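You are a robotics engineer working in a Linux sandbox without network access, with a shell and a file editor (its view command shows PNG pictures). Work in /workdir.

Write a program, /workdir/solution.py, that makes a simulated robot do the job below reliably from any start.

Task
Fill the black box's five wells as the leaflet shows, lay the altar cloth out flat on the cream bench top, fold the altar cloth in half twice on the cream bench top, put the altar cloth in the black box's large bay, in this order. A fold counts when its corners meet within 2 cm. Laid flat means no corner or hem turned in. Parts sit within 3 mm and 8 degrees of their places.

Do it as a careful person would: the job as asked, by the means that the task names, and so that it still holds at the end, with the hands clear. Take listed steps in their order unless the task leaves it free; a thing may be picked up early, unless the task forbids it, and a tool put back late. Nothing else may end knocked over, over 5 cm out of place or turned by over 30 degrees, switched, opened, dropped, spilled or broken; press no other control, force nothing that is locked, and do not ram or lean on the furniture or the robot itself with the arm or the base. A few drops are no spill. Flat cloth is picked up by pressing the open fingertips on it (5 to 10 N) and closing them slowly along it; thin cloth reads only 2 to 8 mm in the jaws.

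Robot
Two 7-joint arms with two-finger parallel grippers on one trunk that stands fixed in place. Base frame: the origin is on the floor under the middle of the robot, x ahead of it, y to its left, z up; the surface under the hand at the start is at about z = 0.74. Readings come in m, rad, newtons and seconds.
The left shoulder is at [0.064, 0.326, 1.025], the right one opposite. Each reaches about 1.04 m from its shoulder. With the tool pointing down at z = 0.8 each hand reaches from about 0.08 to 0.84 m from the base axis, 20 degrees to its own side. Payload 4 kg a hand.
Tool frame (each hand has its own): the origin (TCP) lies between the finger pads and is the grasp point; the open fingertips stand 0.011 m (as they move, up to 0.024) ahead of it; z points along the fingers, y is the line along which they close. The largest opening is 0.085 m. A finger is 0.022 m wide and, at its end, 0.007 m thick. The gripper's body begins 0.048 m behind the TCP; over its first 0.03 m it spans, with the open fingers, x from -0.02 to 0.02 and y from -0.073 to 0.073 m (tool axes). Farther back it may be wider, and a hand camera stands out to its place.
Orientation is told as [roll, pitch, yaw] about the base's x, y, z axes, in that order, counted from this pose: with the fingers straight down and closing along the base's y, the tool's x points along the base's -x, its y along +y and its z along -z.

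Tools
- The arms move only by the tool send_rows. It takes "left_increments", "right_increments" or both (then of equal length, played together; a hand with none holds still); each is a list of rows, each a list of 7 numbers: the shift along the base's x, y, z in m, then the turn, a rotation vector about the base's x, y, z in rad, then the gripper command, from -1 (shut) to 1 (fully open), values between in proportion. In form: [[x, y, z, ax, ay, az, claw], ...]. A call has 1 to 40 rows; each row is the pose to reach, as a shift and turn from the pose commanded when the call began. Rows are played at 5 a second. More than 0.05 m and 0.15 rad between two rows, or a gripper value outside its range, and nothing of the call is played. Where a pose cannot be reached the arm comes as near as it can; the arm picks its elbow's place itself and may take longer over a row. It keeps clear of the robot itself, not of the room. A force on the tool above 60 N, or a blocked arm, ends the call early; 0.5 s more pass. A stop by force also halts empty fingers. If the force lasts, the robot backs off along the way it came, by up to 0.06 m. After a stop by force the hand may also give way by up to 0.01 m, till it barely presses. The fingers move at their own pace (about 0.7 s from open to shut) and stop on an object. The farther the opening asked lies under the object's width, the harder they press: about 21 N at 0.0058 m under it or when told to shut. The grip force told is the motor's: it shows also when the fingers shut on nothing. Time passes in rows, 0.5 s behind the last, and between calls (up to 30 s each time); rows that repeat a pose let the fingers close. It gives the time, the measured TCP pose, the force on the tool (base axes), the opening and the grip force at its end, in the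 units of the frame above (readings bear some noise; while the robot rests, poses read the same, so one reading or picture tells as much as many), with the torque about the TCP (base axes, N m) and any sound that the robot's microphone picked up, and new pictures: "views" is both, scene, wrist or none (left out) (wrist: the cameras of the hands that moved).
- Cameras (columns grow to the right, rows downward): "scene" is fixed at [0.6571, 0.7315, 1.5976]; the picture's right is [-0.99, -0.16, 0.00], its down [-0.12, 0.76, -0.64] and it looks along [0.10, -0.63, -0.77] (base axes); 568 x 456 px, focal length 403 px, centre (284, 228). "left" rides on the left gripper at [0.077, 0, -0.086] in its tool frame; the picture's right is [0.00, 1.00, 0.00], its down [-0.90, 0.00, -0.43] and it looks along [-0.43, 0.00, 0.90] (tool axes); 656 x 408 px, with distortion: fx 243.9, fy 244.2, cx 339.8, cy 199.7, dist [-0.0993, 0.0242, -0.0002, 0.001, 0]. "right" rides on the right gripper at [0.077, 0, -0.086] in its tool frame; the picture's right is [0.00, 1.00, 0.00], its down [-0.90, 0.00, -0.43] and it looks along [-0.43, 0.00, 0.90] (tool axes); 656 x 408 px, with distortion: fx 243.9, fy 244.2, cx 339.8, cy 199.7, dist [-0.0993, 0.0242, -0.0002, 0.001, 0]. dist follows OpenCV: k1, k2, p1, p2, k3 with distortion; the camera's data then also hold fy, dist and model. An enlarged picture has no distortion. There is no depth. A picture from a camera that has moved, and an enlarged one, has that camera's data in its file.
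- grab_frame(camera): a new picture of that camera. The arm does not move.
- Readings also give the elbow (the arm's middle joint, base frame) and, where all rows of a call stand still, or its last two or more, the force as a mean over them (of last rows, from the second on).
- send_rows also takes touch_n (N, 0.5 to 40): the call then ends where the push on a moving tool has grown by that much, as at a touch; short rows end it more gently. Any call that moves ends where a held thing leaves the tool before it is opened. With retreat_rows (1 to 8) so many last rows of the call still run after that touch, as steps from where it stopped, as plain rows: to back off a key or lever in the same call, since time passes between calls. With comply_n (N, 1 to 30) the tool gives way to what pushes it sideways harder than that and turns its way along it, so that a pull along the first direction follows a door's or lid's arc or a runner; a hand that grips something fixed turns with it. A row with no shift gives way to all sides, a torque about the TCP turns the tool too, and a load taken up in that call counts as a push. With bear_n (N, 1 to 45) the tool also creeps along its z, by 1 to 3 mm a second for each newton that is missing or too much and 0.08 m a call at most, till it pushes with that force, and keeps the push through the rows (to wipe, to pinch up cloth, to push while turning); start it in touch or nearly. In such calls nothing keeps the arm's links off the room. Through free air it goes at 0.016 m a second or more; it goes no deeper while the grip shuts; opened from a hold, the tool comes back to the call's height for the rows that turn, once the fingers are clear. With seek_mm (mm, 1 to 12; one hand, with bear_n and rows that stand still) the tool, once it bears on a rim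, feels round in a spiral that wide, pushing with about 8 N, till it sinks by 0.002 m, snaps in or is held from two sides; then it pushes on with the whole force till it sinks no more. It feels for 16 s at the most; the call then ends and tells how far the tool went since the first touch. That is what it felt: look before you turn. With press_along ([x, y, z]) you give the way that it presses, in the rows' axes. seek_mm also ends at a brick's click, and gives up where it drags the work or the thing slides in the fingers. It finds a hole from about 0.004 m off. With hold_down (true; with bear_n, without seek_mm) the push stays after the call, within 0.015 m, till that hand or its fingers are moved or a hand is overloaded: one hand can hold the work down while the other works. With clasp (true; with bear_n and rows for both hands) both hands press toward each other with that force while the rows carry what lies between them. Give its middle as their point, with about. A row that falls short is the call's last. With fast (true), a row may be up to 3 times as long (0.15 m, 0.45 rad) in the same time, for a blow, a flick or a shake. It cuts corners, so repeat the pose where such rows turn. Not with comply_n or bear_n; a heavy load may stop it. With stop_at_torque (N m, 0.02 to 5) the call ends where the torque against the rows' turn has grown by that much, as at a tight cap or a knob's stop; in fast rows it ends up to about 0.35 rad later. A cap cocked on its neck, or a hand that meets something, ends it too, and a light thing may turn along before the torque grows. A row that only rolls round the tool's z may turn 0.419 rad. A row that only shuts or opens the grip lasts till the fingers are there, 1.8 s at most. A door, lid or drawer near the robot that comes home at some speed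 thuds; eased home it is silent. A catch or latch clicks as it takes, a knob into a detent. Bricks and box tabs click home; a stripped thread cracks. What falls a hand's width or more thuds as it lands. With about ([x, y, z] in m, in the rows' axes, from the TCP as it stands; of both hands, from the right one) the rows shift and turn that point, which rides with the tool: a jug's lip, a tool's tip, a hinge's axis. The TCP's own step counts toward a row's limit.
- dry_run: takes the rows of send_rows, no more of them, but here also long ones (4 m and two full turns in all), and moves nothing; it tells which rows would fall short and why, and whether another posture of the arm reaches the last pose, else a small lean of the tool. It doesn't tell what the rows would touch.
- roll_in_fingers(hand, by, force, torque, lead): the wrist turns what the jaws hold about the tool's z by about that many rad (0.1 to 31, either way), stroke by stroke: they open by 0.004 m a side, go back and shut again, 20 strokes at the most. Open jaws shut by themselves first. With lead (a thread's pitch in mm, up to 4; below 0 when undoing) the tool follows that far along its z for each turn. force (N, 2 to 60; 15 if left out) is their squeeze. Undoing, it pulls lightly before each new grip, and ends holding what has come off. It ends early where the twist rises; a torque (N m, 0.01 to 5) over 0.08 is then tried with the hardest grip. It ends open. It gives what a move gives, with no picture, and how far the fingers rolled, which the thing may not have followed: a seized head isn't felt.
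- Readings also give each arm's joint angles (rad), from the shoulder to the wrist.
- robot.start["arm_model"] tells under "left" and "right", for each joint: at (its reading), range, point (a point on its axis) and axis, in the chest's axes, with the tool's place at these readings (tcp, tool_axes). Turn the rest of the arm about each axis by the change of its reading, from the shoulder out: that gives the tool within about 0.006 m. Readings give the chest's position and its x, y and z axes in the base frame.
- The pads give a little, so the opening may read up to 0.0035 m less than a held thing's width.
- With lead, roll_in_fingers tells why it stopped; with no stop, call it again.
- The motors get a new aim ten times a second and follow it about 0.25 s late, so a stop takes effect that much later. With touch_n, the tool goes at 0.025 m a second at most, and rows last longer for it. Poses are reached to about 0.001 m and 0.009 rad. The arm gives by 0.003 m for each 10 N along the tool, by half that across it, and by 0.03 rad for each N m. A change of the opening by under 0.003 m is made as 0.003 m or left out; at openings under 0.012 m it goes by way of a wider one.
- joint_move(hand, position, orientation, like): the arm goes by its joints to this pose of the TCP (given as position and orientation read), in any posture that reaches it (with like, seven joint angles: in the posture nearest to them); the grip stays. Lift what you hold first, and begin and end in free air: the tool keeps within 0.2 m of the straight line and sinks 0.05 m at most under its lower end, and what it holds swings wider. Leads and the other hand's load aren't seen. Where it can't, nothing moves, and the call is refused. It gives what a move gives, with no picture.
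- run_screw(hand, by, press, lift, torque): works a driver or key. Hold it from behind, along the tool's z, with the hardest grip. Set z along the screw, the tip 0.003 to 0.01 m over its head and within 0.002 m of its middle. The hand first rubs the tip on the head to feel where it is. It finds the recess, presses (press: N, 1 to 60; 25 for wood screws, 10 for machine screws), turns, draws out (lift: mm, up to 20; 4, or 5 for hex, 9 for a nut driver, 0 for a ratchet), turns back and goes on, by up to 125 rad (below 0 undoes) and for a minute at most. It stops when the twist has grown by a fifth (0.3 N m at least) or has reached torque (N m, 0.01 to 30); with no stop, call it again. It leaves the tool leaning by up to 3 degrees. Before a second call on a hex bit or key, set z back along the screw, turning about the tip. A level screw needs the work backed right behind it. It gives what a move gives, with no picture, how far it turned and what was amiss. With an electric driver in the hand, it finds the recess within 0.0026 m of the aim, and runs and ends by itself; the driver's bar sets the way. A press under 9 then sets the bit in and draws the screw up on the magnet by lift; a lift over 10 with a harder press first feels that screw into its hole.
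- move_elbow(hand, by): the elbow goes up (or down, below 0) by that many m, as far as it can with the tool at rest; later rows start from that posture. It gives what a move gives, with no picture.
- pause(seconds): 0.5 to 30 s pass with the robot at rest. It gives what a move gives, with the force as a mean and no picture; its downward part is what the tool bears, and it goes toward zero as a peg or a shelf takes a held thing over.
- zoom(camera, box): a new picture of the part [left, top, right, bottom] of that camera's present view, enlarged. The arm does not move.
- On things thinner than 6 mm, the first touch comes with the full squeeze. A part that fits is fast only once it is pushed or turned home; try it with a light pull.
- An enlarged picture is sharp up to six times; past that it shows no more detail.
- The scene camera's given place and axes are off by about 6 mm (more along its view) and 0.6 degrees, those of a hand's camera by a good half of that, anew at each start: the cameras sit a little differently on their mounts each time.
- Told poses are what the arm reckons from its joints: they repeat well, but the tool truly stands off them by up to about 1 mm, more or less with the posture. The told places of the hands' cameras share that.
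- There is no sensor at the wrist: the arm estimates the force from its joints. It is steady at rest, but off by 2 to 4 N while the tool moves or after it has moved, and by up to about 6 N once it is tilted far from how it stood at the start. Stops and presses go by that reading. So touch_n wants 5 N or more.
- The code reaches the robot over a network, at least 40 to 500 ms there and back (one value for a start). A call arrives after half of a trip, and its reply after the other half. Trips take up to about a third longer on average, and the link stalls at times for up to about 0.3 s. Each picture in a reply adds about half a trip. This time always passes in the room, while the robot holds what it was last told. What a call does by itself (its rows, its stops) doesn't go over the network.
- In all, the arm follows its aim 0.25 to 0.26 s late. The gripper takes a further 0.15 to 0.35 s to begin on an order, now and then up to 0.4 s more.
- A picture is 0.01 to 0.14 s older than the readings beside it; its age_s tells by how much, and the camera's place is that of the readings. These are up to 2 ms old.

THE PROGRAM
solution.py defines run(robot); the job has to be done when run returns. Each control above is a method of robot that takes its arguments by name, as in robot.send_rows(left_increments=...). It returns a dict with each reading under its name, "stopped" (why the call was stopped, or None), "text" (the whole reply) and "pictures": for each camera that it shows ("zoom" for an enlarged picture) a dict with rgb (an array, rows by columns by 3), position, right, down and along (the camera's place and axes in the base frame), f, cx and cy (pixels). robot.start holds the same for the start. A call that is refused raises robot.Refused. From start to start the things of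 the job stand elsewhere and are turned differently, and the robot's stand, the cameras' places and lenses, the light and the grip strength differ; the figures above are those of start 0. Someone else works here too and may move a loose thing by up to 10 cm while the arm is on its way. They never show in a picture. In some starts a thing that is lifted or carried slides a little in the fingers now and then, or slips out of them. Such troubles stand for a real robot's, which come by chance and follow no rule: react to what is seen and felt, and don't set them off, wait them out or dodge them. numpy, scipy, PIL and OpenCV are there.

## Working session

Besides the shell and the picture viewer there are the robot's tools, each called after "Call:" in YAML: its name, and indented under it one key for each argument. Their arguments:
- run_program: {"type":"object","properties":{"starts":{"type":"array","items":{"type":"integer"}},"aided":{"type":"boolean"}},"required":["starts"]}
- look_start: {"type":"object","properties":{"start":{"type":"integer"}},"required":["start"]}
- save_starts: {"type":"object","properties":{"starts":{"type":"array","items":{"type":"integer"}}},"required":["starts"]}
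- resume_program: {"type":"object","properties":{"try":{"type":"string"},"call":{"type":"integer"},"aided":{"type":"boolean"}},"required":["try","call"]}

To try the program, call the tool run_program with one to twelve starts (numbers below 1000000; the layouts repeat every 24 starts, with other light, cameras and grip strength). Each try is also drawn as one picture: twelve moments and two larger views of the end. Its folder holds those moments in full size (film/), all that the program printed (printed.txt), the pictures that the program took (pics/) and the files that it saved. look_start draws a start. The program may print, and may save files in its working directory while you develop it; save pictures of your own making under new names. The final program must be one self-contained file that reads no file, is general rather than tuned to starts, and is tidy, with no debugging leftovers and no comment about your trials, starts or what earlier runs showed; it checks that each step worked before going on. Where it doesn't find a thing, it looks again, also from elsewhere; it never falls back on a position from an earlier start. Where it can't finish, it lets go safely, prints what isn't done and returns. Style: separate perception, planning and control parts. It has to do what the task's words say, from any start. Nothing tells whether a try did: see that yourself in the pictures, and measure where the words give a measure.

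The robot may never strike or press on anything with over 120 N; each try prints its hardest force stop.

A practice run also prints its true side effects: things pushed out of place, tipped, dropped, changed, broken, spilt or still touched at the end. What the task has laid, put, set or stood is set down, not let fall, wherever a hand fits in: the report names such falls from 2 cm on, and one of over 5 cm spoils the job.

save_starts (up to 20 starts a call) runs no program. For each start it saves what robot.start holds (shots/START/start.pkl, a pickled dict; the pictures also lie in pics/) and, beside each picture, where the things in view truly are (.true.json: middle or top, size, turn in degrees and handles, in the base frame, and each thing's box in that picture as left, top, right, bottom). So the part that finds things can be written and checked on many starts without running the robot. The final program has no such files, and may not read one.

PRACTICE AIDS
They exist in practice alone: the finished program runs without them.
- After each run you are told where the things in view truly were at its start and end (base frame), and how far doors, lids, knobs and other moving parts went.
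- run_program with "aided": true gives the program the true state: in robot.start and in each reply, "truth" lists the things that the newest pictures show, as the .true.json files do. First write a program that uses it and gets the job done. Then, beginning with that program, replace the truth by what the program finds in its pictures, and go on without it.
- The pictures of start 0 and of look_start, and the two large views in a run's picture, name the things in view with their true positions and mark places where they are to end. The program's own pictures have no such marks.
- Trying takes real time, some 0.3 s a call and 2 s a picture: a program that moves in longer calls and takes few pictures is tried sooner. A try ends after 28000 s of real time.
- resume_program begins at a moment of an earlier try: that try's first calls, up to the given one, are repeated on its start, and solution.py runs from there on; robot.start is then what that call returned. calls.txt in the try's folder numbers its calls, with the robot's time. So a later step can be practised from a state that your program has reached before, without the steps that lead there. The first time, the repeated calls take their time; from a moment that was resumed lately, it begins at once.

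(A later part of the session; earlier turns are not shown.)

```bash
cd /workdir && wc -l src/* && cat dev/b.sh dev/strip.sh dev/cap.py && cat dev/e65.py
```

```text
    88 src/a_head.py
    68 src/b_reach.py
   123 src/c_control.py
   117 src/d_view.py
   224 src/e2_cloth.py
   353 src/e_kit.py
   544 src/f2_plan_cloth.py
   132 src/f_plan_kit.py
    40 src/g_eyes.py
   291 src/h_wells.py
   339 src/i_cloth.py
    47 src/j_run.py
    36 src/z_dev.py
  2402 total
#!/bin/bash
cd /workdir; cat src/a_head.py src/d_view.py src/e_kit.py $(ls src/e2_*.py 2>/dev/null) src/b_reach.py src/f_plan_kit.py $(ls src/f2_*.py 2>/dev/null) src/c_control.py src/g_eyes.py src/h_wells.py src/i_cloth.py src/j_run.py src/z_dev.py dev/$1.py > solution.py; python3 -c "import ast;ast.parse(open('solution.py').read())"
#!/bin/bash
# builds the final, self-contained program
cd /workdir; cat src/a_head.py src/d_view.py src/e_kit.py src/e2_cloth.py src/b_reach.py src/f_plan_kit.py src/f2_plan_cloth.py src/c_control.py src/g_eyes.py src/h_wells.py src/i_cloth.py src/j_run.py | grep -v '# DEV$' > solution.py
python3 - <<'E'
import re,ast
s=open('solution.py').read()
s=re.sub(r'\n{4,}','\n\n\n',s)
s=re.sub(r'([^\n])\n\n(# ={20,}\n# [A-Z])',r'\1\n\n\n\2',s)
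open('solution.py','w').write(s); ast.parse(s)
E
python3 -m pyflakes solution.py 2>/dev/null; grep -n "log(\|show(\|DEBUG\|truth" solution.py; wc solution.py
CAP[0]=480; DEBUG=False; STOP=9
LOUD[0]=True
import os
def variant():
    try:
        n=int(open('/workdir/tmp/var.txt').read()); open('/workdir/tmp/var.txt','w').write(str(n+1)); return n
    except Exception as e: print('no var',e); return 0
# rise, tilt left, tilt right, dx
V=[(0.008,0.25,0.25,0),(0.0,0.0,0.15,0),(0.006,0.12,0.2,0),(0.02,0.25,0.25,0.005)]
def run(robot):
    A=Arms(robot); _ARMS[0]=A; v=V[variant()]; print(v)
    P={h:(A.place(h)+0.024*A.axes(h)[:,2],A.axes(h)) for h in HANDS}
    def to(dx,dz,tl,tr,o=None,rows=1):
        out={}
        for h,t in zip(HANDS,(tl,tr)):
            ax=tipped(0,t-0.25)@P[h][1]; out[h]=Step(P[h][0]+[dx,0,dz]-0.024*ax[:,2],ax,o,rows)
        return out
    def play(*steps): A.move({h:[s[h] for s in steps] for h in HANDS})
    dz,tl,tr,dx=v
    play(to(-0.02,0.03,tl,tr),to(dx,dz,tl,tr,rows=3),to(dx,dz,tl,tr)); show(A,'held')
    play(to(dx,dz,tl,tr,0.014),to(dx,dz,tl,tr,rows=3),to(0.038,0.008,max(tl,0.15),0.36,0.05,8),to(0.038,0.008,max(tl,0.15),0.36),to(0.044,0.05,0.3,0.42,0.05,3),to(0.02,0.14,0.3,0.42)); show(A,'end')
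```

```bash
cd /workdir && cat src/f2_plan_cloth.py
```

```text
# ======================================================================================
# Planning: the cloth
# ======================================================================================

TOUCH_Z = 0.765     # of the TCP when the fingertips stand on the bench
HELD_BELOW = 0.018  # from the TCP down to the pinched cloth
TIGHT, ROOMY = 0.004, 0.012 # reach to spare for a move to be made now, and for one that is only foreseen
OVER_CLOTH, ARMS_BERTH = 0.85, 0.04
CORNER_INSET, CORNER_LEAN = 0.035, 0.35
WIPE_OPEN, WIPE_INSET, WIPE_BEYOND, WIPE_LEANS = 0.013, 0.028, 0.003, (0.25, 0.38, 0.5, 0.65, 0.8)


@dataclass(frozen=True)
class Sweep:
    """How held cloth is lifted and laid down again."""
    lift: tuple       # the held line's shift toward the trailing side, and its height, before it travels
    waypoints: tuple  # its distance from where it ends, its height, the hands' tilt, and their further swing for reach
    lead: float       # the laid cloth reaches from this far before the held line
    trail: float      # to this far behind it
    width: float
    border: float     # bench left free before it


# Just after the hem has met the bench the way down is shallow, so that the hem trails and is not turned under.
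HANG = Sweep((0.0, 1.0), ((0.42, 1.2, 0.3, 1.1), (0.4, 1.165, 0.3, 1.1), (0.35, 1.14, 0.3, 1.1), (0.2, 0.99, 0.3, 0.8),
                          (0.05, 0.82, 0.15, 0.5), (0.0, 0.773, 0.0, 0.5)), 0.03, 0.39, 0.22, 0.05)
SPREAD = Sweep((0.0, 0.95), ((0.32, 1.075, 0.5, 1.0), (0.31, 1.05, 0.5, 1.0), (0.27, 1.033, 0.5, 1.0), (0.16, 0.925, 0.4, 0.8),
                             (0.05, 0.808, 0.15, 0.4), (0.0, 0.771, 0.0, 0.3)), 0.025, 0.291, 0.316, 0.025)
UNFURL = Sweep((0.0, 0.95), ((0.27, 1.02, 0.3, 1.0), (0.26, 0.985, 0.3, 1.0), (0.22, 0.965, 0.3, 1.0), (0.14, 0.895, 0.25, 0.8),
                             (0.05, 0.805, 0.1, 0.5), (0.0, 0.772, 0.0, 0.4)), 0.02, 0.22, 0.44, 0.02)


@dataclass(frozen=True)
class Flap:
    """A part of the cloth that is slid out over the bench's edge, to be taken by its faces."""
    ends: tuple    # choices of the corners round the flap, with those opposite; the best first
    length: float  # of the cloth between the jaws
    play: float    # by which that may be off


HEM = Flap((([0, 1], [3, 2]), ([1, 2], [0, 3]), ([2, 3], [1, 0]), ([3, 0], [2, 1])), 0.022, 0.007)
SHORT_END = Flap((([2, 1], [3, 0]), ([3, 0], [2, 1])), 0.022, 0.007)
OPEN_CORNER = Flap((([0], [2]),), 0.038, 0.009)


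@dataclass(frozen=True)
class Lay:
    """How a flap is laid on the rest of the cloth."""
    aside: float    # the flap is laid this far to one side, since the next step shifts it back
    short: float    # the fingertips stop this short of the far end; let go, the flap falls on to there
    opening: float
    ending: tuple   # the fingertips' advance and height where they let go, and as they draw away


ONE_LAYER = Lay(0.003, 0.035, 0.05, ((0.0, 0.014), (0.038, 0.022), (0.044, 0.064)))
TWO_LAYERS = Lay(0.005, 0.035, 0.04, ((0.0, 0.014), (0.02, 0.022), (0.03, 0.064)))
EDGE_TILT, EDGE_OPEN, EDGE_GAP, EDGE_DIP = 1.0, 0.07, 0.004, 0.043
HEM_SEAT, END_SEAT = 0.13, 0.063         # from the middle of a hem to each hand; from a half's open corner to the hand
SLIDE_LAG, SLIDE_LAG_TURN = 0.003, 0.03  # of the cloth behind the fingertips that slide it
HALF_Z, QUARTER_Z = BENCH_Z + 0.005, BENCH_Z + 0.008


@dataclass
class Slide:
    """The poses {hand: poses} of fingertips that press on the cloth with this opening, and where it then lies."""
    strokes: dict
    opening: float
    patch: np.ndarray


@dataclass
class Carry:
    """The poses {hand: pose} for taking a flap, lifting it, laying it down and drawing away with this opening;
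    and where the cloth then lies."""
    grip: list
    lift: list
    lay: list
    leave: list
    opening: float
    patch: np.ndarray

    @classmethod
    def along(cls, routes, lifts, opening, patch):
        """From each hand's poses: five for the grip, so many for the lift, the rest but two for laying down."""
        poses = [dict(zip(routes, together)) for together in zip(*routes.values())]
        return cls(poses[:5], poses[5:5 + lifts], poses[5 + lifts:-2], poses[-2:], opening, patch)


def tipped(way, angle):
    """The turn that swings downward fingers toward this bearing."""
    return turn(-angle * heading(way + PI / 2))


def by_tips(point, way, tilt, side, splay=0.0, opening=0.0):
    """The pose with the lower fingertip at the point. The fingers tilt toward `way` and close in that upright plane,
    unless they have taken the flap turned aside by `splay`."""
    axes = tipped(way, tilt - EDGE_TILT) @ tipped(way + splay, EDGE_TILT) @ tool(way + splay + side * PI / 2)
    return point + opening / 2 * np.sign(axes[2, 1]) * axes[:, 1] - (0.024 - 1.6 * opening ** 2) * axes[:, 2], axes


def tips_route(hand, stations, side, splay, margin, **limits):
    """The poses for these stations (point, way, least tilt, greatest tilt), or None if one is out of reach."""
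    route = [next((pose for pose in (by_tips(point, way, tilt, side, splay) for tilt in np.arange(least, most + 0.01, 0.05))
                   if spare_reach(hand, *pose, **limits) > margin), None) for point, way, least, most in stations]
    return route if all(route) else None


def hands_apart(poses, berth=0.015):
    """Whether the two arms with their hands and cameras keep this far from each other, uncrossed."""
    if len(poses) < 2:
        return True
    balls = []
    for hand in HANDS:
        at, axes = poses[hand]
        wrist = at - WRIST_TO_TCP * axes[:, 2]
        elbow = wrist - FOREARM * forearm_way(wrist - SHOULDER[hand])
        balls.append(np.vstack([np.linspace(wrist, elbow, 6), np.linspace(elbow, SHOULDER[hand], 7)[1:3],
                                at - np.outer((0.05, 0.12, 0.18, 0.24), axes[:, 2]), at + axes @ CAMERA_SEAT]))
    radii = np.array([0.053] * 8 + [0.04, 0.042, 0.048, 0.048, 0.03])
    gaps = np.linalg.norm(balls[0][:, None] - balls[1], axis=-1) - radii[:, None] - radii
    return gaps.min() > berth and balls[0][0, 1] > balls[1][0, 1] - 0.04


@dataclass
class Pinch:
    """Where the fingers gather a ridge of cloth, the bearing of the ridge on the camera's side and the lean along it."""
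    point: np.ndarray
    facing: float
    lean: float

    def pose(self, z=TOUCH_Z):
        return at_height(self.point, z), tool(self.facing, self.lean)


def pinches_along(hand, point, ridge, leans, margin):
    """The pinches in reach whose fingers lean along the ridge by these angles; the camera stays on the upper side."""
    options = [Pinch(point, wrap(ridge + flip), lean * np.cos(flip)) for lean in leans for flip in (0.0, PI)]
    return [pinch for pinch in options if pinch.lean > -0.2 and reaches(hand, *pinch.pose(), margin)]


@dataclass
class Hold:
    """The pinches {hand: Pinch} that hold the cloth, and a frame on their line that heads the way it is to trail."""
    pinches: dict
    line: Frame

    def poses(self, line, z, tilt, slack, margin):
        """The hands' poses with the held line brought to `line` at this height, or None."""
        poses = {}
        for hand, pinch in self.pinches.items():
            point = line.point(*self.line.local(pinch.point), z - HELD_BELOW)
            held = -HELD_BELOW * pinch.pose()[1][2]
            axes = tipped(line.yaw, tilt) @ tool(pinch.facing + line.yaw - self.line.yaw, pinch.lean)
            swings = (tipped(bearing(point - SHOULDER[hand]), swing) @ axes for swing in np.arange(0, slack + 0.01, 0.1))
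            poses[hand] = next(((point - swung @ held, swung) for swung in swings
                                if spare_reach(hand, point - swung @ held, swung) > margin), None)
            if not poses[hand]:
                return None
        return poses if hands_apart(poses) else None

    def route(self, goal, sweep, margin):
        """The hands' poses from the lift on until the cloth is laid with its held line on `goal`, or None."""
        back, top, tilt, slack = sweep.waypoints[0]
        swing, lifted = wrap(goal.yaw - self.line.yaw), self.line.point(sweep.lift[0], 0, 0)
        stations = [(Frame((1 - share) * lifted + share * goal.point(back, 0, 0), self.line.yaw + share * swing),
                     top if share else sweep.lift[1], share * tilt, slack)
                    for share in np.linspace(0, 1, 3 + int(abs(swing) / 0.45))[:-1]]
        stations += [(Frame(goal.point(back, 0, 0), goal.yaw), *rest) for back, *rest in sweep.waypoints]
        route = []
        for station in reversed(stations):
            route.insert(0, self.poses(*station, margin))
            if not route[0]:
                return None
        return route


@dataclass(frozen=True)
class Stretch:
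    """A way to hang the cloth from two corners."""
    span: float   # between the hands when the cloth is taut
    splay: float  # between each corner's bisector and the way the cloth trails
    sweep: Sweep

    def hold(self, pinches, corners, width):
        """The hold on the corners {hand: Corner}, the left one as seen along the trail first, with the hands this far apart."""
        first, second = (pinches[hand].point for hand in corners)
        line, square = Frame((first + second) / 2, bearing(second - first) + PI / 2), {}
        for (hand, corner), side in zip(corners.items(), (1, -1)):
            flipped = np.cos(pinches[hand].facing - corner.inward) < 0
            square[hand] = Pinch(line.point(0, side * width / 2, 0), line.yaw - side * self.splay + PI * flipped,
                                 0.0 if flipped else CORNER_LEAN)
        return Hold(square, line)


BY_EDGE, BY_DIAGONAL = Stretch(0.245, PI / 4, SPREAD), Stretch(0.375, PI / 2, UNFURL)


def footprint(goal, sweep, trail=None):
    """The laid cloth's corners, counter-clockwise from the left end of the held side."""
    lead, trail, half = -sweep.lead, trail or sweep.trail, sweep.width / 2
    return np.array([goal.point(*corner, goal.origin[2]) for corner in ((lead, half), (lead, -half), (trail, -half), (trail, half))])


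class Layout:
    """Plans where on the bench the cloth is worked, so that each later step stays in reach."""

    def __init__(self, bench, box, box_hand, usual, berth=ARMS_BERTH):
        """With `usual`, only the leans of the hands that suit each step best are tried."""
        self.bench, self.box, self.box_hand, self.usual, self.berth = bench, box, box_hand, usual, berth
        self.places, self.foreseen = {}, {}

    def leans(self, best, others):
        return best if self.usual else best + others

    def side_by_side(self, poses):
        """Whether both hands can come down to these poses together."""
        return all(hands_apart({hand: (at_height(at, z), axes) for hand, (at, axes) in poses.items()}, self.berth)
                   for z in (TOUCH_Z, OVER_CLOTH))

    def is_free(self, quad, border=0.01, gap=0.04):
        """Whether the four-sided patch lies on the bench's front half, this far from its edge and from the box."""
        rim = np.vstack([np.linspace(a, b, 8) for a, b in zip(quad, np.roll(quad, 1, 0))])
        wells = np.array([well_of(self.box, part) for part in PARTS])
        aheads = self.bench.local(rim)[:, 0]
        return (border < aheads.min() and aheads.max() < 0.38 and box_clearance(self.box, rim).min() > gap
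                and np.linalg.norm(rim[:, None] - wells, axis=-1).min() > 0.11)

    def is_clear(self, point):
        """Whether fingertips can press here: on the bench beside the box, or well inside its bay."""
        return (0.012 < self.bench.local(point)[0] < 0.38 and box_clearance(self.box, point) > 0.05
                or np.abs(self.box.local(point)).max() < BAY_HALF - 0.055)

    def goals(self, sweep):
        """Free places for the held line, those first that lie near the robot with the cloth trailing away from it."""
        if sweep not in self.places:
            options, depth = [], sweep.lead + sweep.trail
            for quarter, ahead, left in itertools.product(range(4), (0.0, 0.035, 0.08), np.arange(-0.6, 0.61, 0.03)):
                way = self.bench.yaw + quarter * PI / 2
                middle = self.bench.point(sweep.border + ahead + (sweep.width if quarter % 2 else depth) / 2, left, BENCH_Z)
                goal = Frame(middle + (sweep.lead - depth / 2) * heading(way), way)
                if self.is_free(footprint(goal, sweep, max(sweep.trail, sweep.waypoints[1][0]))):
                    options.append((abs(middle[1]) + 2 * ahead + 0.2 * abs(wrap(way)), goal))
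            self.places[sweep] = [goal for _, goal in sorted(options, key=lambda option: option[0])]
        return self.places[sweep]

    def allows(self, step, quad):
        """Whether a later step could be planned, with reach to spare, for cloth that lies on this patch."""
        key = step, quad.round(3).tobytes()
        if key not in self.foreseen:
            self.foreseen[key] = bool(step(self, quad, ROOMY))
        return self.foreseen[key]

    def lay(self, hold, sweep):
        """A goal and the route that lays the held cloth there, or None."""
        if hold.poses(hold.line, sweep.lift[1], 0.0, sweep.waypoints[0][3], TIGHT):
            for goal in self.goals(sweep):
                route = hold.route(goal, sweep, TIGHT)
                if route:
                    return goal, route
        return None

    def landing(self, point):
        """Places where hanging cloth can be set down, the nearest to this point first."""
        spots = self.bench.grid([0.1], np.arange(-0.5, 0.51, 0.03), BENCH_Z)[0]
        return sorted(spots, key=lambda spot: span(spot, point) + (box_clearance(self.box, spot) < 0.18))

    # ---- spreading

    def corner_pinches(self, hand, corner):
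        point = corner.point + CORNER_INSET * heading(corner.inward)
        return [pinch for askew in (0.0, 0.5, -0.5) if self.is_clear(point) for pinch in
                pinches_along(hand, point, corner.inward + askew, (CORNER_LEAN, 0.1, 0.6, -0.35, -0.6), TIGHT)]

    def stretch(self, stretch, first, second):
        """Which hand takes which of the two corners, and how: (stretch, {hand: Corner}, {hand: Pinch}) or None."""
        for hands in sorted(itertools.permutations(HANDS), key=lambda hands: (second.point - first.point)[1] * OUTWARD[hands[0]]):
            corners = dict(zip(hands, (first, second)))
            for pair in itertools.product(*(self.corner_pinches(hand, corners[hand])[:4] for hand in hands)):
                pinches = dict(zip(hands, pair))
                hold = stretch.hold(pinches, corners, stretch.span)
                if (self.side_by_side({hand: pinch.pose() for hand, pinch in pinches.items()})
                        and all(turns_freely(hand, pinches[hand], hold.pinches[hand]) for hand in hands)
                        and hold.poses(hold.line, 0.86, 0.0, 0.6, TIGHT) and self.lay(hold, stretch.sweep)):
                    return stretch, corners, pinches
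        return None
< truncated lines 288-316 >
...ward))
                    plan = self.lay(hold, HANG)
                    if plan:
                        return hold, *plan
        return None

    def wipe(self, hand, corner, goal, least_lean=0.0):
        """The poses that slide the corner under the fingertips until it lies like the goal, or None."""
        ends = [end.point + WIPE_INSET * heading(end.inward) for end in (corner, goal)]
        swing, poses = np.clip(wrap(goal.inward - corner.inward), -1.2, 1.2), []
        for share in np.linspace(0, 1, 4):
            at = at_height((1 - share) * ends[0] + share * ends[1], TOUCH_Z)
            away, facing = bearing(at - SHOULDER[hand]), bearing(ends[0] - SHOULDER[hand]) + (share - 0.5) * swing
            leaning = (tipped(away, lean) @ tool(facing) for lean in WIPE_LEANS if lean >= least_lean and self.is_clear(at))
            poses.append(next(((at, axes) for axes in leaning if reaches(hand, at, axes, TIGHT)), None))
        return poses if all(poses) else None

    def wipes(self, moves):
        """Hands for the first of these moves (corner, goal) that one can make, and for a second along with it."""
        alone = [(hand, move) for move in moves for hand in sorted(HANDS, key=lambda hand: span(move[1].point, SHOULDER[hand]))
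                 if self.wipe(hand, *move)]
        if not alone:
            return None
        hand, first = alone[0]
        leans = sorted(itertools.product((0.0, 0.5, 0.8), repeat=2), key=sum)
        for second in (move for move in moves if move is not first):
            orders = sorted(itertools.permutations(HANDS), key=lambda hands: (second[1].point - first[1].point)[1] * OUTWARD[hands[0]])
            for least, hands in itertools.product(leans, orders):
                wipes = {hand: self.wipe(hand, *move, lean) for hand, move, lean in zip(hands, (first, second), least)}
                if all(wipes.values()) and all(self.side_by_side(dict(zip(wipes, poses))) for poses in zip(*wipes.values())):
                    return wipes
        return {hand: self.wipe(hand, *first)}

    def draw_out(self, outline):
        """The wipe that draws a plain, outlying corner of the heap along the bench, to the side where there is room."""
        left = self.bench.local(outline.middle)[1]
        side = np.sign(self.bench.local(self.box.origin)[1] + 0.45 - left)
        outlying = [(corner.merit + 5 * out, corner) for corner in outline.corners()
                    for out in [side * (self.bench.local(corner.point)[1] - left)] if out > 0.03 and corner.merit > 0.6]
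        for (_, corner), length in itertools.product(sorted(outlying, key=lambda option: -option[0]), (0.3, 0.25, 0.2)):
            goal = self.bench.point(0.16, left + side * length, BENCH_Z)
            wipes = self.wipes([(corner, Corner(goal, bearing(outline.middle - goal), 1.0))])
            if wipes:
                return wipes
        return None

    def square_up(self, outline):
        """The wipes that bring two corners onto a square that can be folded: those that lie far off, or else
        the two opposite ones that most need drawing apart."""
        corners = outline.four_corners()
        if not corners:
            return None
        points = np.array([corner.point for corner in corners])
        near = self.bench.local(points.mean(0))[1]
        for left in sorted(np.arange(-0.6, 0.61, 0.015), key=lambda left: abs(left - near)):
            square = footprint(Frame(self.bench.point(SPREAD.border + SPREAD.lead, left, BENCH_Z), self.bench.yaw), SPREAD)
            if self.is_free(square, gap=0.03) and self.allows(Layout.foldable, square):
                square = in_order_of(points, square)
                outward = (square - square.mean(0)) / span(square[0], square.mean(0))
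                ways = np.linalg.norm(square - points, axis=1)
                gains = ((square - points) * outward).sum(1) + 0.3 * ways
                order = np.argsort(-ways if np.sort(ways)[-2] > 0.1 else -gains - 100 * (gains + np.roll(gains, 2)))
                return self.wipes([(corners[k], Corner(square[k] + WIPE_BEYOND * outward[k], bearing(-outward[k]), 1.0))
                                   for k in order])
        return None

    # ---- folding

    def straighten(self, outline):
        """The wipe that draws a kink out of the stack by its far corner, or None."""
        tip = max(outline.points[list(outline.farthest)], key=lambda point: self.bench.local(point)[0])
        inward = bearing(outline.middle - tip)
        return self.wipes([(Corner(tip, inward, 1.0), Corner(tip - 0.06 * heading(inward), inward, 1.0))])

    def slide(self, quad, middle, swing, margin):
        """The poses {hand: poses} that slide the stack under the fingertips to this place and turn it so far; or None."""
        start, left = quad.mean(0), self.bench.local(middle)[1]
        pivots = [(start + middle) / 2] * int(abs(swing) < 0.3)
        pivots += [self.bench.point(span(quad[0], start), left + shift, BENCH_Z) for shift in (0, 0.04, -0.04, 0.08, -0.08)]
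        shares = np.r_[0, np.linspace(0.15, 1, 1 + int(abs(swing) / 0.4)), 1] * (swing + SLIDE_LAG_TURN * np.tanh(10 * swing))
        for leans, pivot in itertools.product(((0.0,), (0.0, 0.15, -0.15, 0.3, -0.3, 0.45)), pivots):
            points = [start, *[pivot] * (len(shares) - 2), middle + SLIDE_LAG * unit(at_height(middle - pivot, 0) + 1e-9)]
            if not all(self.is_free(moved(quad, *station), -0.06, 0.02) for station in list(zip(points, shares))[1:]):
                continue
            for hand, aside in itertools.product(sorted(HANDS, key=lambda hand: span(pivot, SHOULDER[hand])), (0, 0.5, -0.5)):
                facing = bearing(pivot - SHOULDER[hand]) - 0.25 * OUTWARD[hand] - swing / 2 + aside
                poses = [next((pose for pose in (pressing(point, facing + share, lean) for lean in leans)
                               if reaches(hand, *pose, margin)), None) for point, share in zip(points, shares)]
                if all(poses):
                    return {hand: poses}
        return None

    def placing(self, quad, flap, ends, left):
        """The middle and the turn with which the cloth's flap overhangs at this place along the edge."""
        tip, back = (quad[corners] for corners in ends)
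        across = bearing(tip[1] - tip[0]) + PI / 2 if flap is HEM else bearing(back.mean(0) - tip.mean(0))
        overhang = flap.length + EDGE_GAP
        return self.bench.point(span(tip.mean(0), back.mean(0)) / 2 - overhang, left, BENCH_Z), wrap(self.bench.yaw - across)

    def slide_out(self, quad, flap, then, margin):
        """The slide that makes the flap overhang where the step `then` can follow, or None."""
        here = self.bench.local(quad.mean(0))[1]
        options = itertools.product(range(len(flap.ends)), np.r_[here, np.arange(-0.6, 0.61, 0.02)])
        for end, left in sorted(options, key=lambda option: abs(option[1] - here) + 2 * option[0]):
            middle, swing = self.placing(quad, flap, flap.ends[end], left)
            patch = moved(quad, middle, swing)
            if self.is_free(patch, -0.06, 0.025) and then(self, patch, margin + 0.008):
                strokes = self.slide(quad, middle, swing, margin)
                if strokes:
                    return Slide(strokes, EDGE_OPEN, patch)
        return None

    def foldable(self, quad, margin, shift=0.0):
        """Where the flat cloth lies once it is drawn straight over the edge and shifted along it, if it can be folded there."""
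        middle, swing = self.placing(quad, HEM, self.nearest_end(quad, HEM), self.bench.local(quad.mean(0))[1] + shift)
        patch = moved(quad, middle, swing)
        return abs(swing) < 0.2 and self.is_free(patch, -0.06, 0.025) and self.first_fold(patch, margin + 0.008) and [patch]

    def slide_flat(self, quad, margin):
        """The slide that makes a hem overhang, or None. One layer would buckle if pushed, so it is drawn by two corners."""
        def seat(cloth, k, beyond):
            inward = bearing(cloth.mean(0) - cloth[k])
            return Corner(cloth[k] + 0.035 * (k in near) * heading(self.bench.yaw) - beyond * heading(inward), inward, 1.0)

        near, far = self.nearest_end(quad, HEM)
        leading = far if self.room(quad[near].mean(0), 0.0) > HEM.length + HEM.play else near
        for shift in (0.0, -0.015, 0.015, -0.03, 0.03, -0.045, 0.045):
            for patch in self.foldable(quad, margin, shift) or []:
                strokes = self.wipes([(seat(quad, k, 0.0), seat(patch, k, 0.002)) for k in leading])
                if strokes and len(strokes) == 2:
                    return Slide(strokes, WIPE_OPEN, patch)
        return None

    def slide_half(self, quad, margin):
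        return self.slide_out(quad, SHORT_END, Layout.second_fold, margin)

    def slide_quarter(self, quad, margin):
        return self.slide_out(quad, OPEN_CORNER, Layout.stow, margin)

    def nearest_end(self, quad, flap):
        return min(flap.ends, key=lambda ends: self.bench.local(quad[ends[0]].mean(0))[0])

    def lip(self, flap, tip, back, splay=0.0):
        """If the cloth from `back` to `tip` overhangs as the flap should: a frame where the fingertips meet on it."""
        way = bearing(back - tip)
        if abs(wrap(way - self.bench.yaw)) > 0.12 or abs(self.room(tip, 0.0) - flap.length) > flap.play:
            return None
        return Frame(at_height(tip + self.room(tip, splay) * heading(way), BENCH_Z + 0.002), way)

    def room(self, point, splay):
        """How far a fingertip can go on from this point toward the bench's edge."""
        return -self.bench.local(point)[0] - EDGE_GAP - 0.011 * abs(np.sin(splay))

    def edge_grip(self, hand, lip, side, splay, margin):
        """The poses that bring the lower finger in under the drooping flap, raise it and shut the jaws; or None."""
        grip = [by_tips(lip.point(ahead, 0, lip.origin[2] + rise), lip.yaw, EDGE_TILT, side, splay, opening)
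                for ahead, rise, opening in ((-0.033, 0.02, EDGE_OPEN), (-0.033, -EDGE_DIP, EDGE_OPEN),
                                             (0, -EDGE_DIP, EDGE_OPEN), (0, 0, EDGE_OPEN), (0, 0.003, 0.0))]
        return grip if all(spare_reach(hand, *pose) > margin for pose in grip) else None

    def double(self, hand, flap, tip, back, lay, margin, splay=0.0, pull=0.0):
        """One hand's poses that take the overhanging tip, draw it outward by `pull`, lay it on the point `back`
        and draw away; or None."""
        lip, side = self.lip(flap, tip, back, splay), -OUTWARD[hand]
        if not lip:
            return None
        crease, arm = span(lip.origin, back) - CLOTH_SIDE / 2, CLOTH_SIDE / 2 - span(tip, lip.origin)
        arc = [(ahead * arm, rise * arm, tilt) for ahead, rise, tilt in ((-0.56, 0.6, 0.7), (0, 0.92, 0.3), (0.56, 0.575, 0.25))]
        arc += [(CLOTH_SIDE / 2 - lay.short + ahead, rise, 0.25) for ahead, rise in lay.ending]
        stations = [(lip.point(crease + ahead, -side * pull, back[2] + rise), lip.yaw, tilt, tilt + 0.35) for ahead, rise, tilt in arc]
        grip = self.edge_grip(hand, lip, side, splay, margin)
        route = grip and tips_route(hand, stations, side, splay, margin)
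        return route and grip + route

    def first_fold(self, quad, margin):
        """The carry that lays the overhanging hem on the opposite one, or None. The crease joins the patch's first two corners."""
        hem, back = (quad[corners] for corners in self.nearest_end(quad, HEM))
        routes, pull = {}, 0.003 + (CLOTH_SIDE - span(*hem)) / 2
        for hand in HANDS:
            seats = [side.mean(0) + (OUTWARD[hand] * HEM_SEAT + aside) * unit(side[0] - side[1])
                     for side, aside in ((hem, 0.0), (back, ONE_LAYER.aside))]
            splays = self.leans((0.0, 0.1, 0.2, 0.3), (0.38, 0.45, 0.52, -0.15, -0.3))
            routes[hand] = next(filter(None, (self.double(hand, HEM, *seats, ONE_LAYER, margin, OUTWARD[hand] * splay, pull)
                                              for splay in splays)), None)
            if not routes[hand]:
                return None
        patch = np.vstack([(hem + back) / 2, back[::-1]])
        wrists = [at - WRIST_TO_TCP * axes[:, 2] for (at, axes), *_ in routes.values()]
        return Carry.along(routes, 2, ONE_LAYER.opening, patch + (HALF_Z - patch[0, 2]) * UP) if span(*wrists) > 0.14 else None

    def second_fold(self, quad, margin):
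        """The carry that lays the half's overhanging end on its other one, or None. All layers end at the patch's first corner."""
        near, far = self.nearest_end(quad, SHORT_END)
        tip, back = (quad[k] + (END_SEAT - aside) * unit(quad[creased] - quad[k])
                     for (k, creased), aside in ((near, 0.0), (far, TWO_LAYERS.aside)))
        creased = (quad[[1, 3]] + quad[[0, 2]]) / 2
        patch = np.array([quad[3], quad[0], *creased] if 3 in far else [quad[2], *creased[::-1], quad[1]])
        for hand in sorted(HANDS, key=lambda hand: span(tip, SHOULDER[hand])):
            route = self.double(hand, SHORT_END, tip, back, TWO_LAYERS, margin + 0.01)
            if route:
                return Carry.along({hand: route}, 2, TWO_LAYERS.opening, patch + (QUARTER_Z - patch[0, 2]) * UP)
        return None

    def stow(self, quad, margin):
        """The carry that takes the quarter by its first corner and trails it across the bay toward the wells; or None."""
        hand, lip = self.box_hand, self.lip(OPEN_CORNER, quad[0], quad[2])
        if not lip:
            return None
        side = max((1, -1), key=lambda side: np.cos(self.box.yaw + side * 0.75 * PI - self.bench.yaw))
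        bay = Frame(self.box.origin, self.box.yaw + side * 0.75 * PI)
        stations = [(lip.point(0.05, 0, 0.847), lip.yaw, 0.75, 0.9), (lip.point(0.11, 0, 0.98), lip.yaw, 0.45, 0.8)]
        stations += [(bay.point(ahead, 0, z), bay.yaw, tilt, tilt + slack) for ahead, z, tilt, slack in (
            (0.07, 0.98, 0.45, 0.45), (0.1, 0.93, 0.45, 0.45), (0.084, 0.908, 0.45, 0.4), (0.036, 0.86, 0.45, 0.3),
            (-0.012, 0.806, 0.4, 0.2), (-0.053, 0.764, 0.3, 0.1))]
        grip, route = self.edge_grip(hand, lip, side, 0.0, margin), tips_route(hand, stations, side, 0.0, margin, most_twist=2.95)
        if not (grip and route):
            return None
        leave = [(route[-1][0] + rise * UP, route[-1][1]) for rise in (0.008, 0.07)]
        return Carry.along({hand: grip + route + leave}, 3, 0.025, moved(quad + 0.005 * UP, bay.origin, bay.yaw - lip.yaw))


def pressing(point, facing, lean):
    """The pose whose wide open fingertips stand on either side of the point."""
    return at_height(point - 0.017 * np.sin(lean) * heading(facing), TOUCH_Z), tool(facing, lean)


def turns_freely(hand, before, after):
    """Whether the wrist gets from one pinch's facing to the other's the short way round."""
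    return abs(free_facing(hand, *before.pose(), before.facing) - free_facing(hand, *after.pose(), after.facing)) < PI
```

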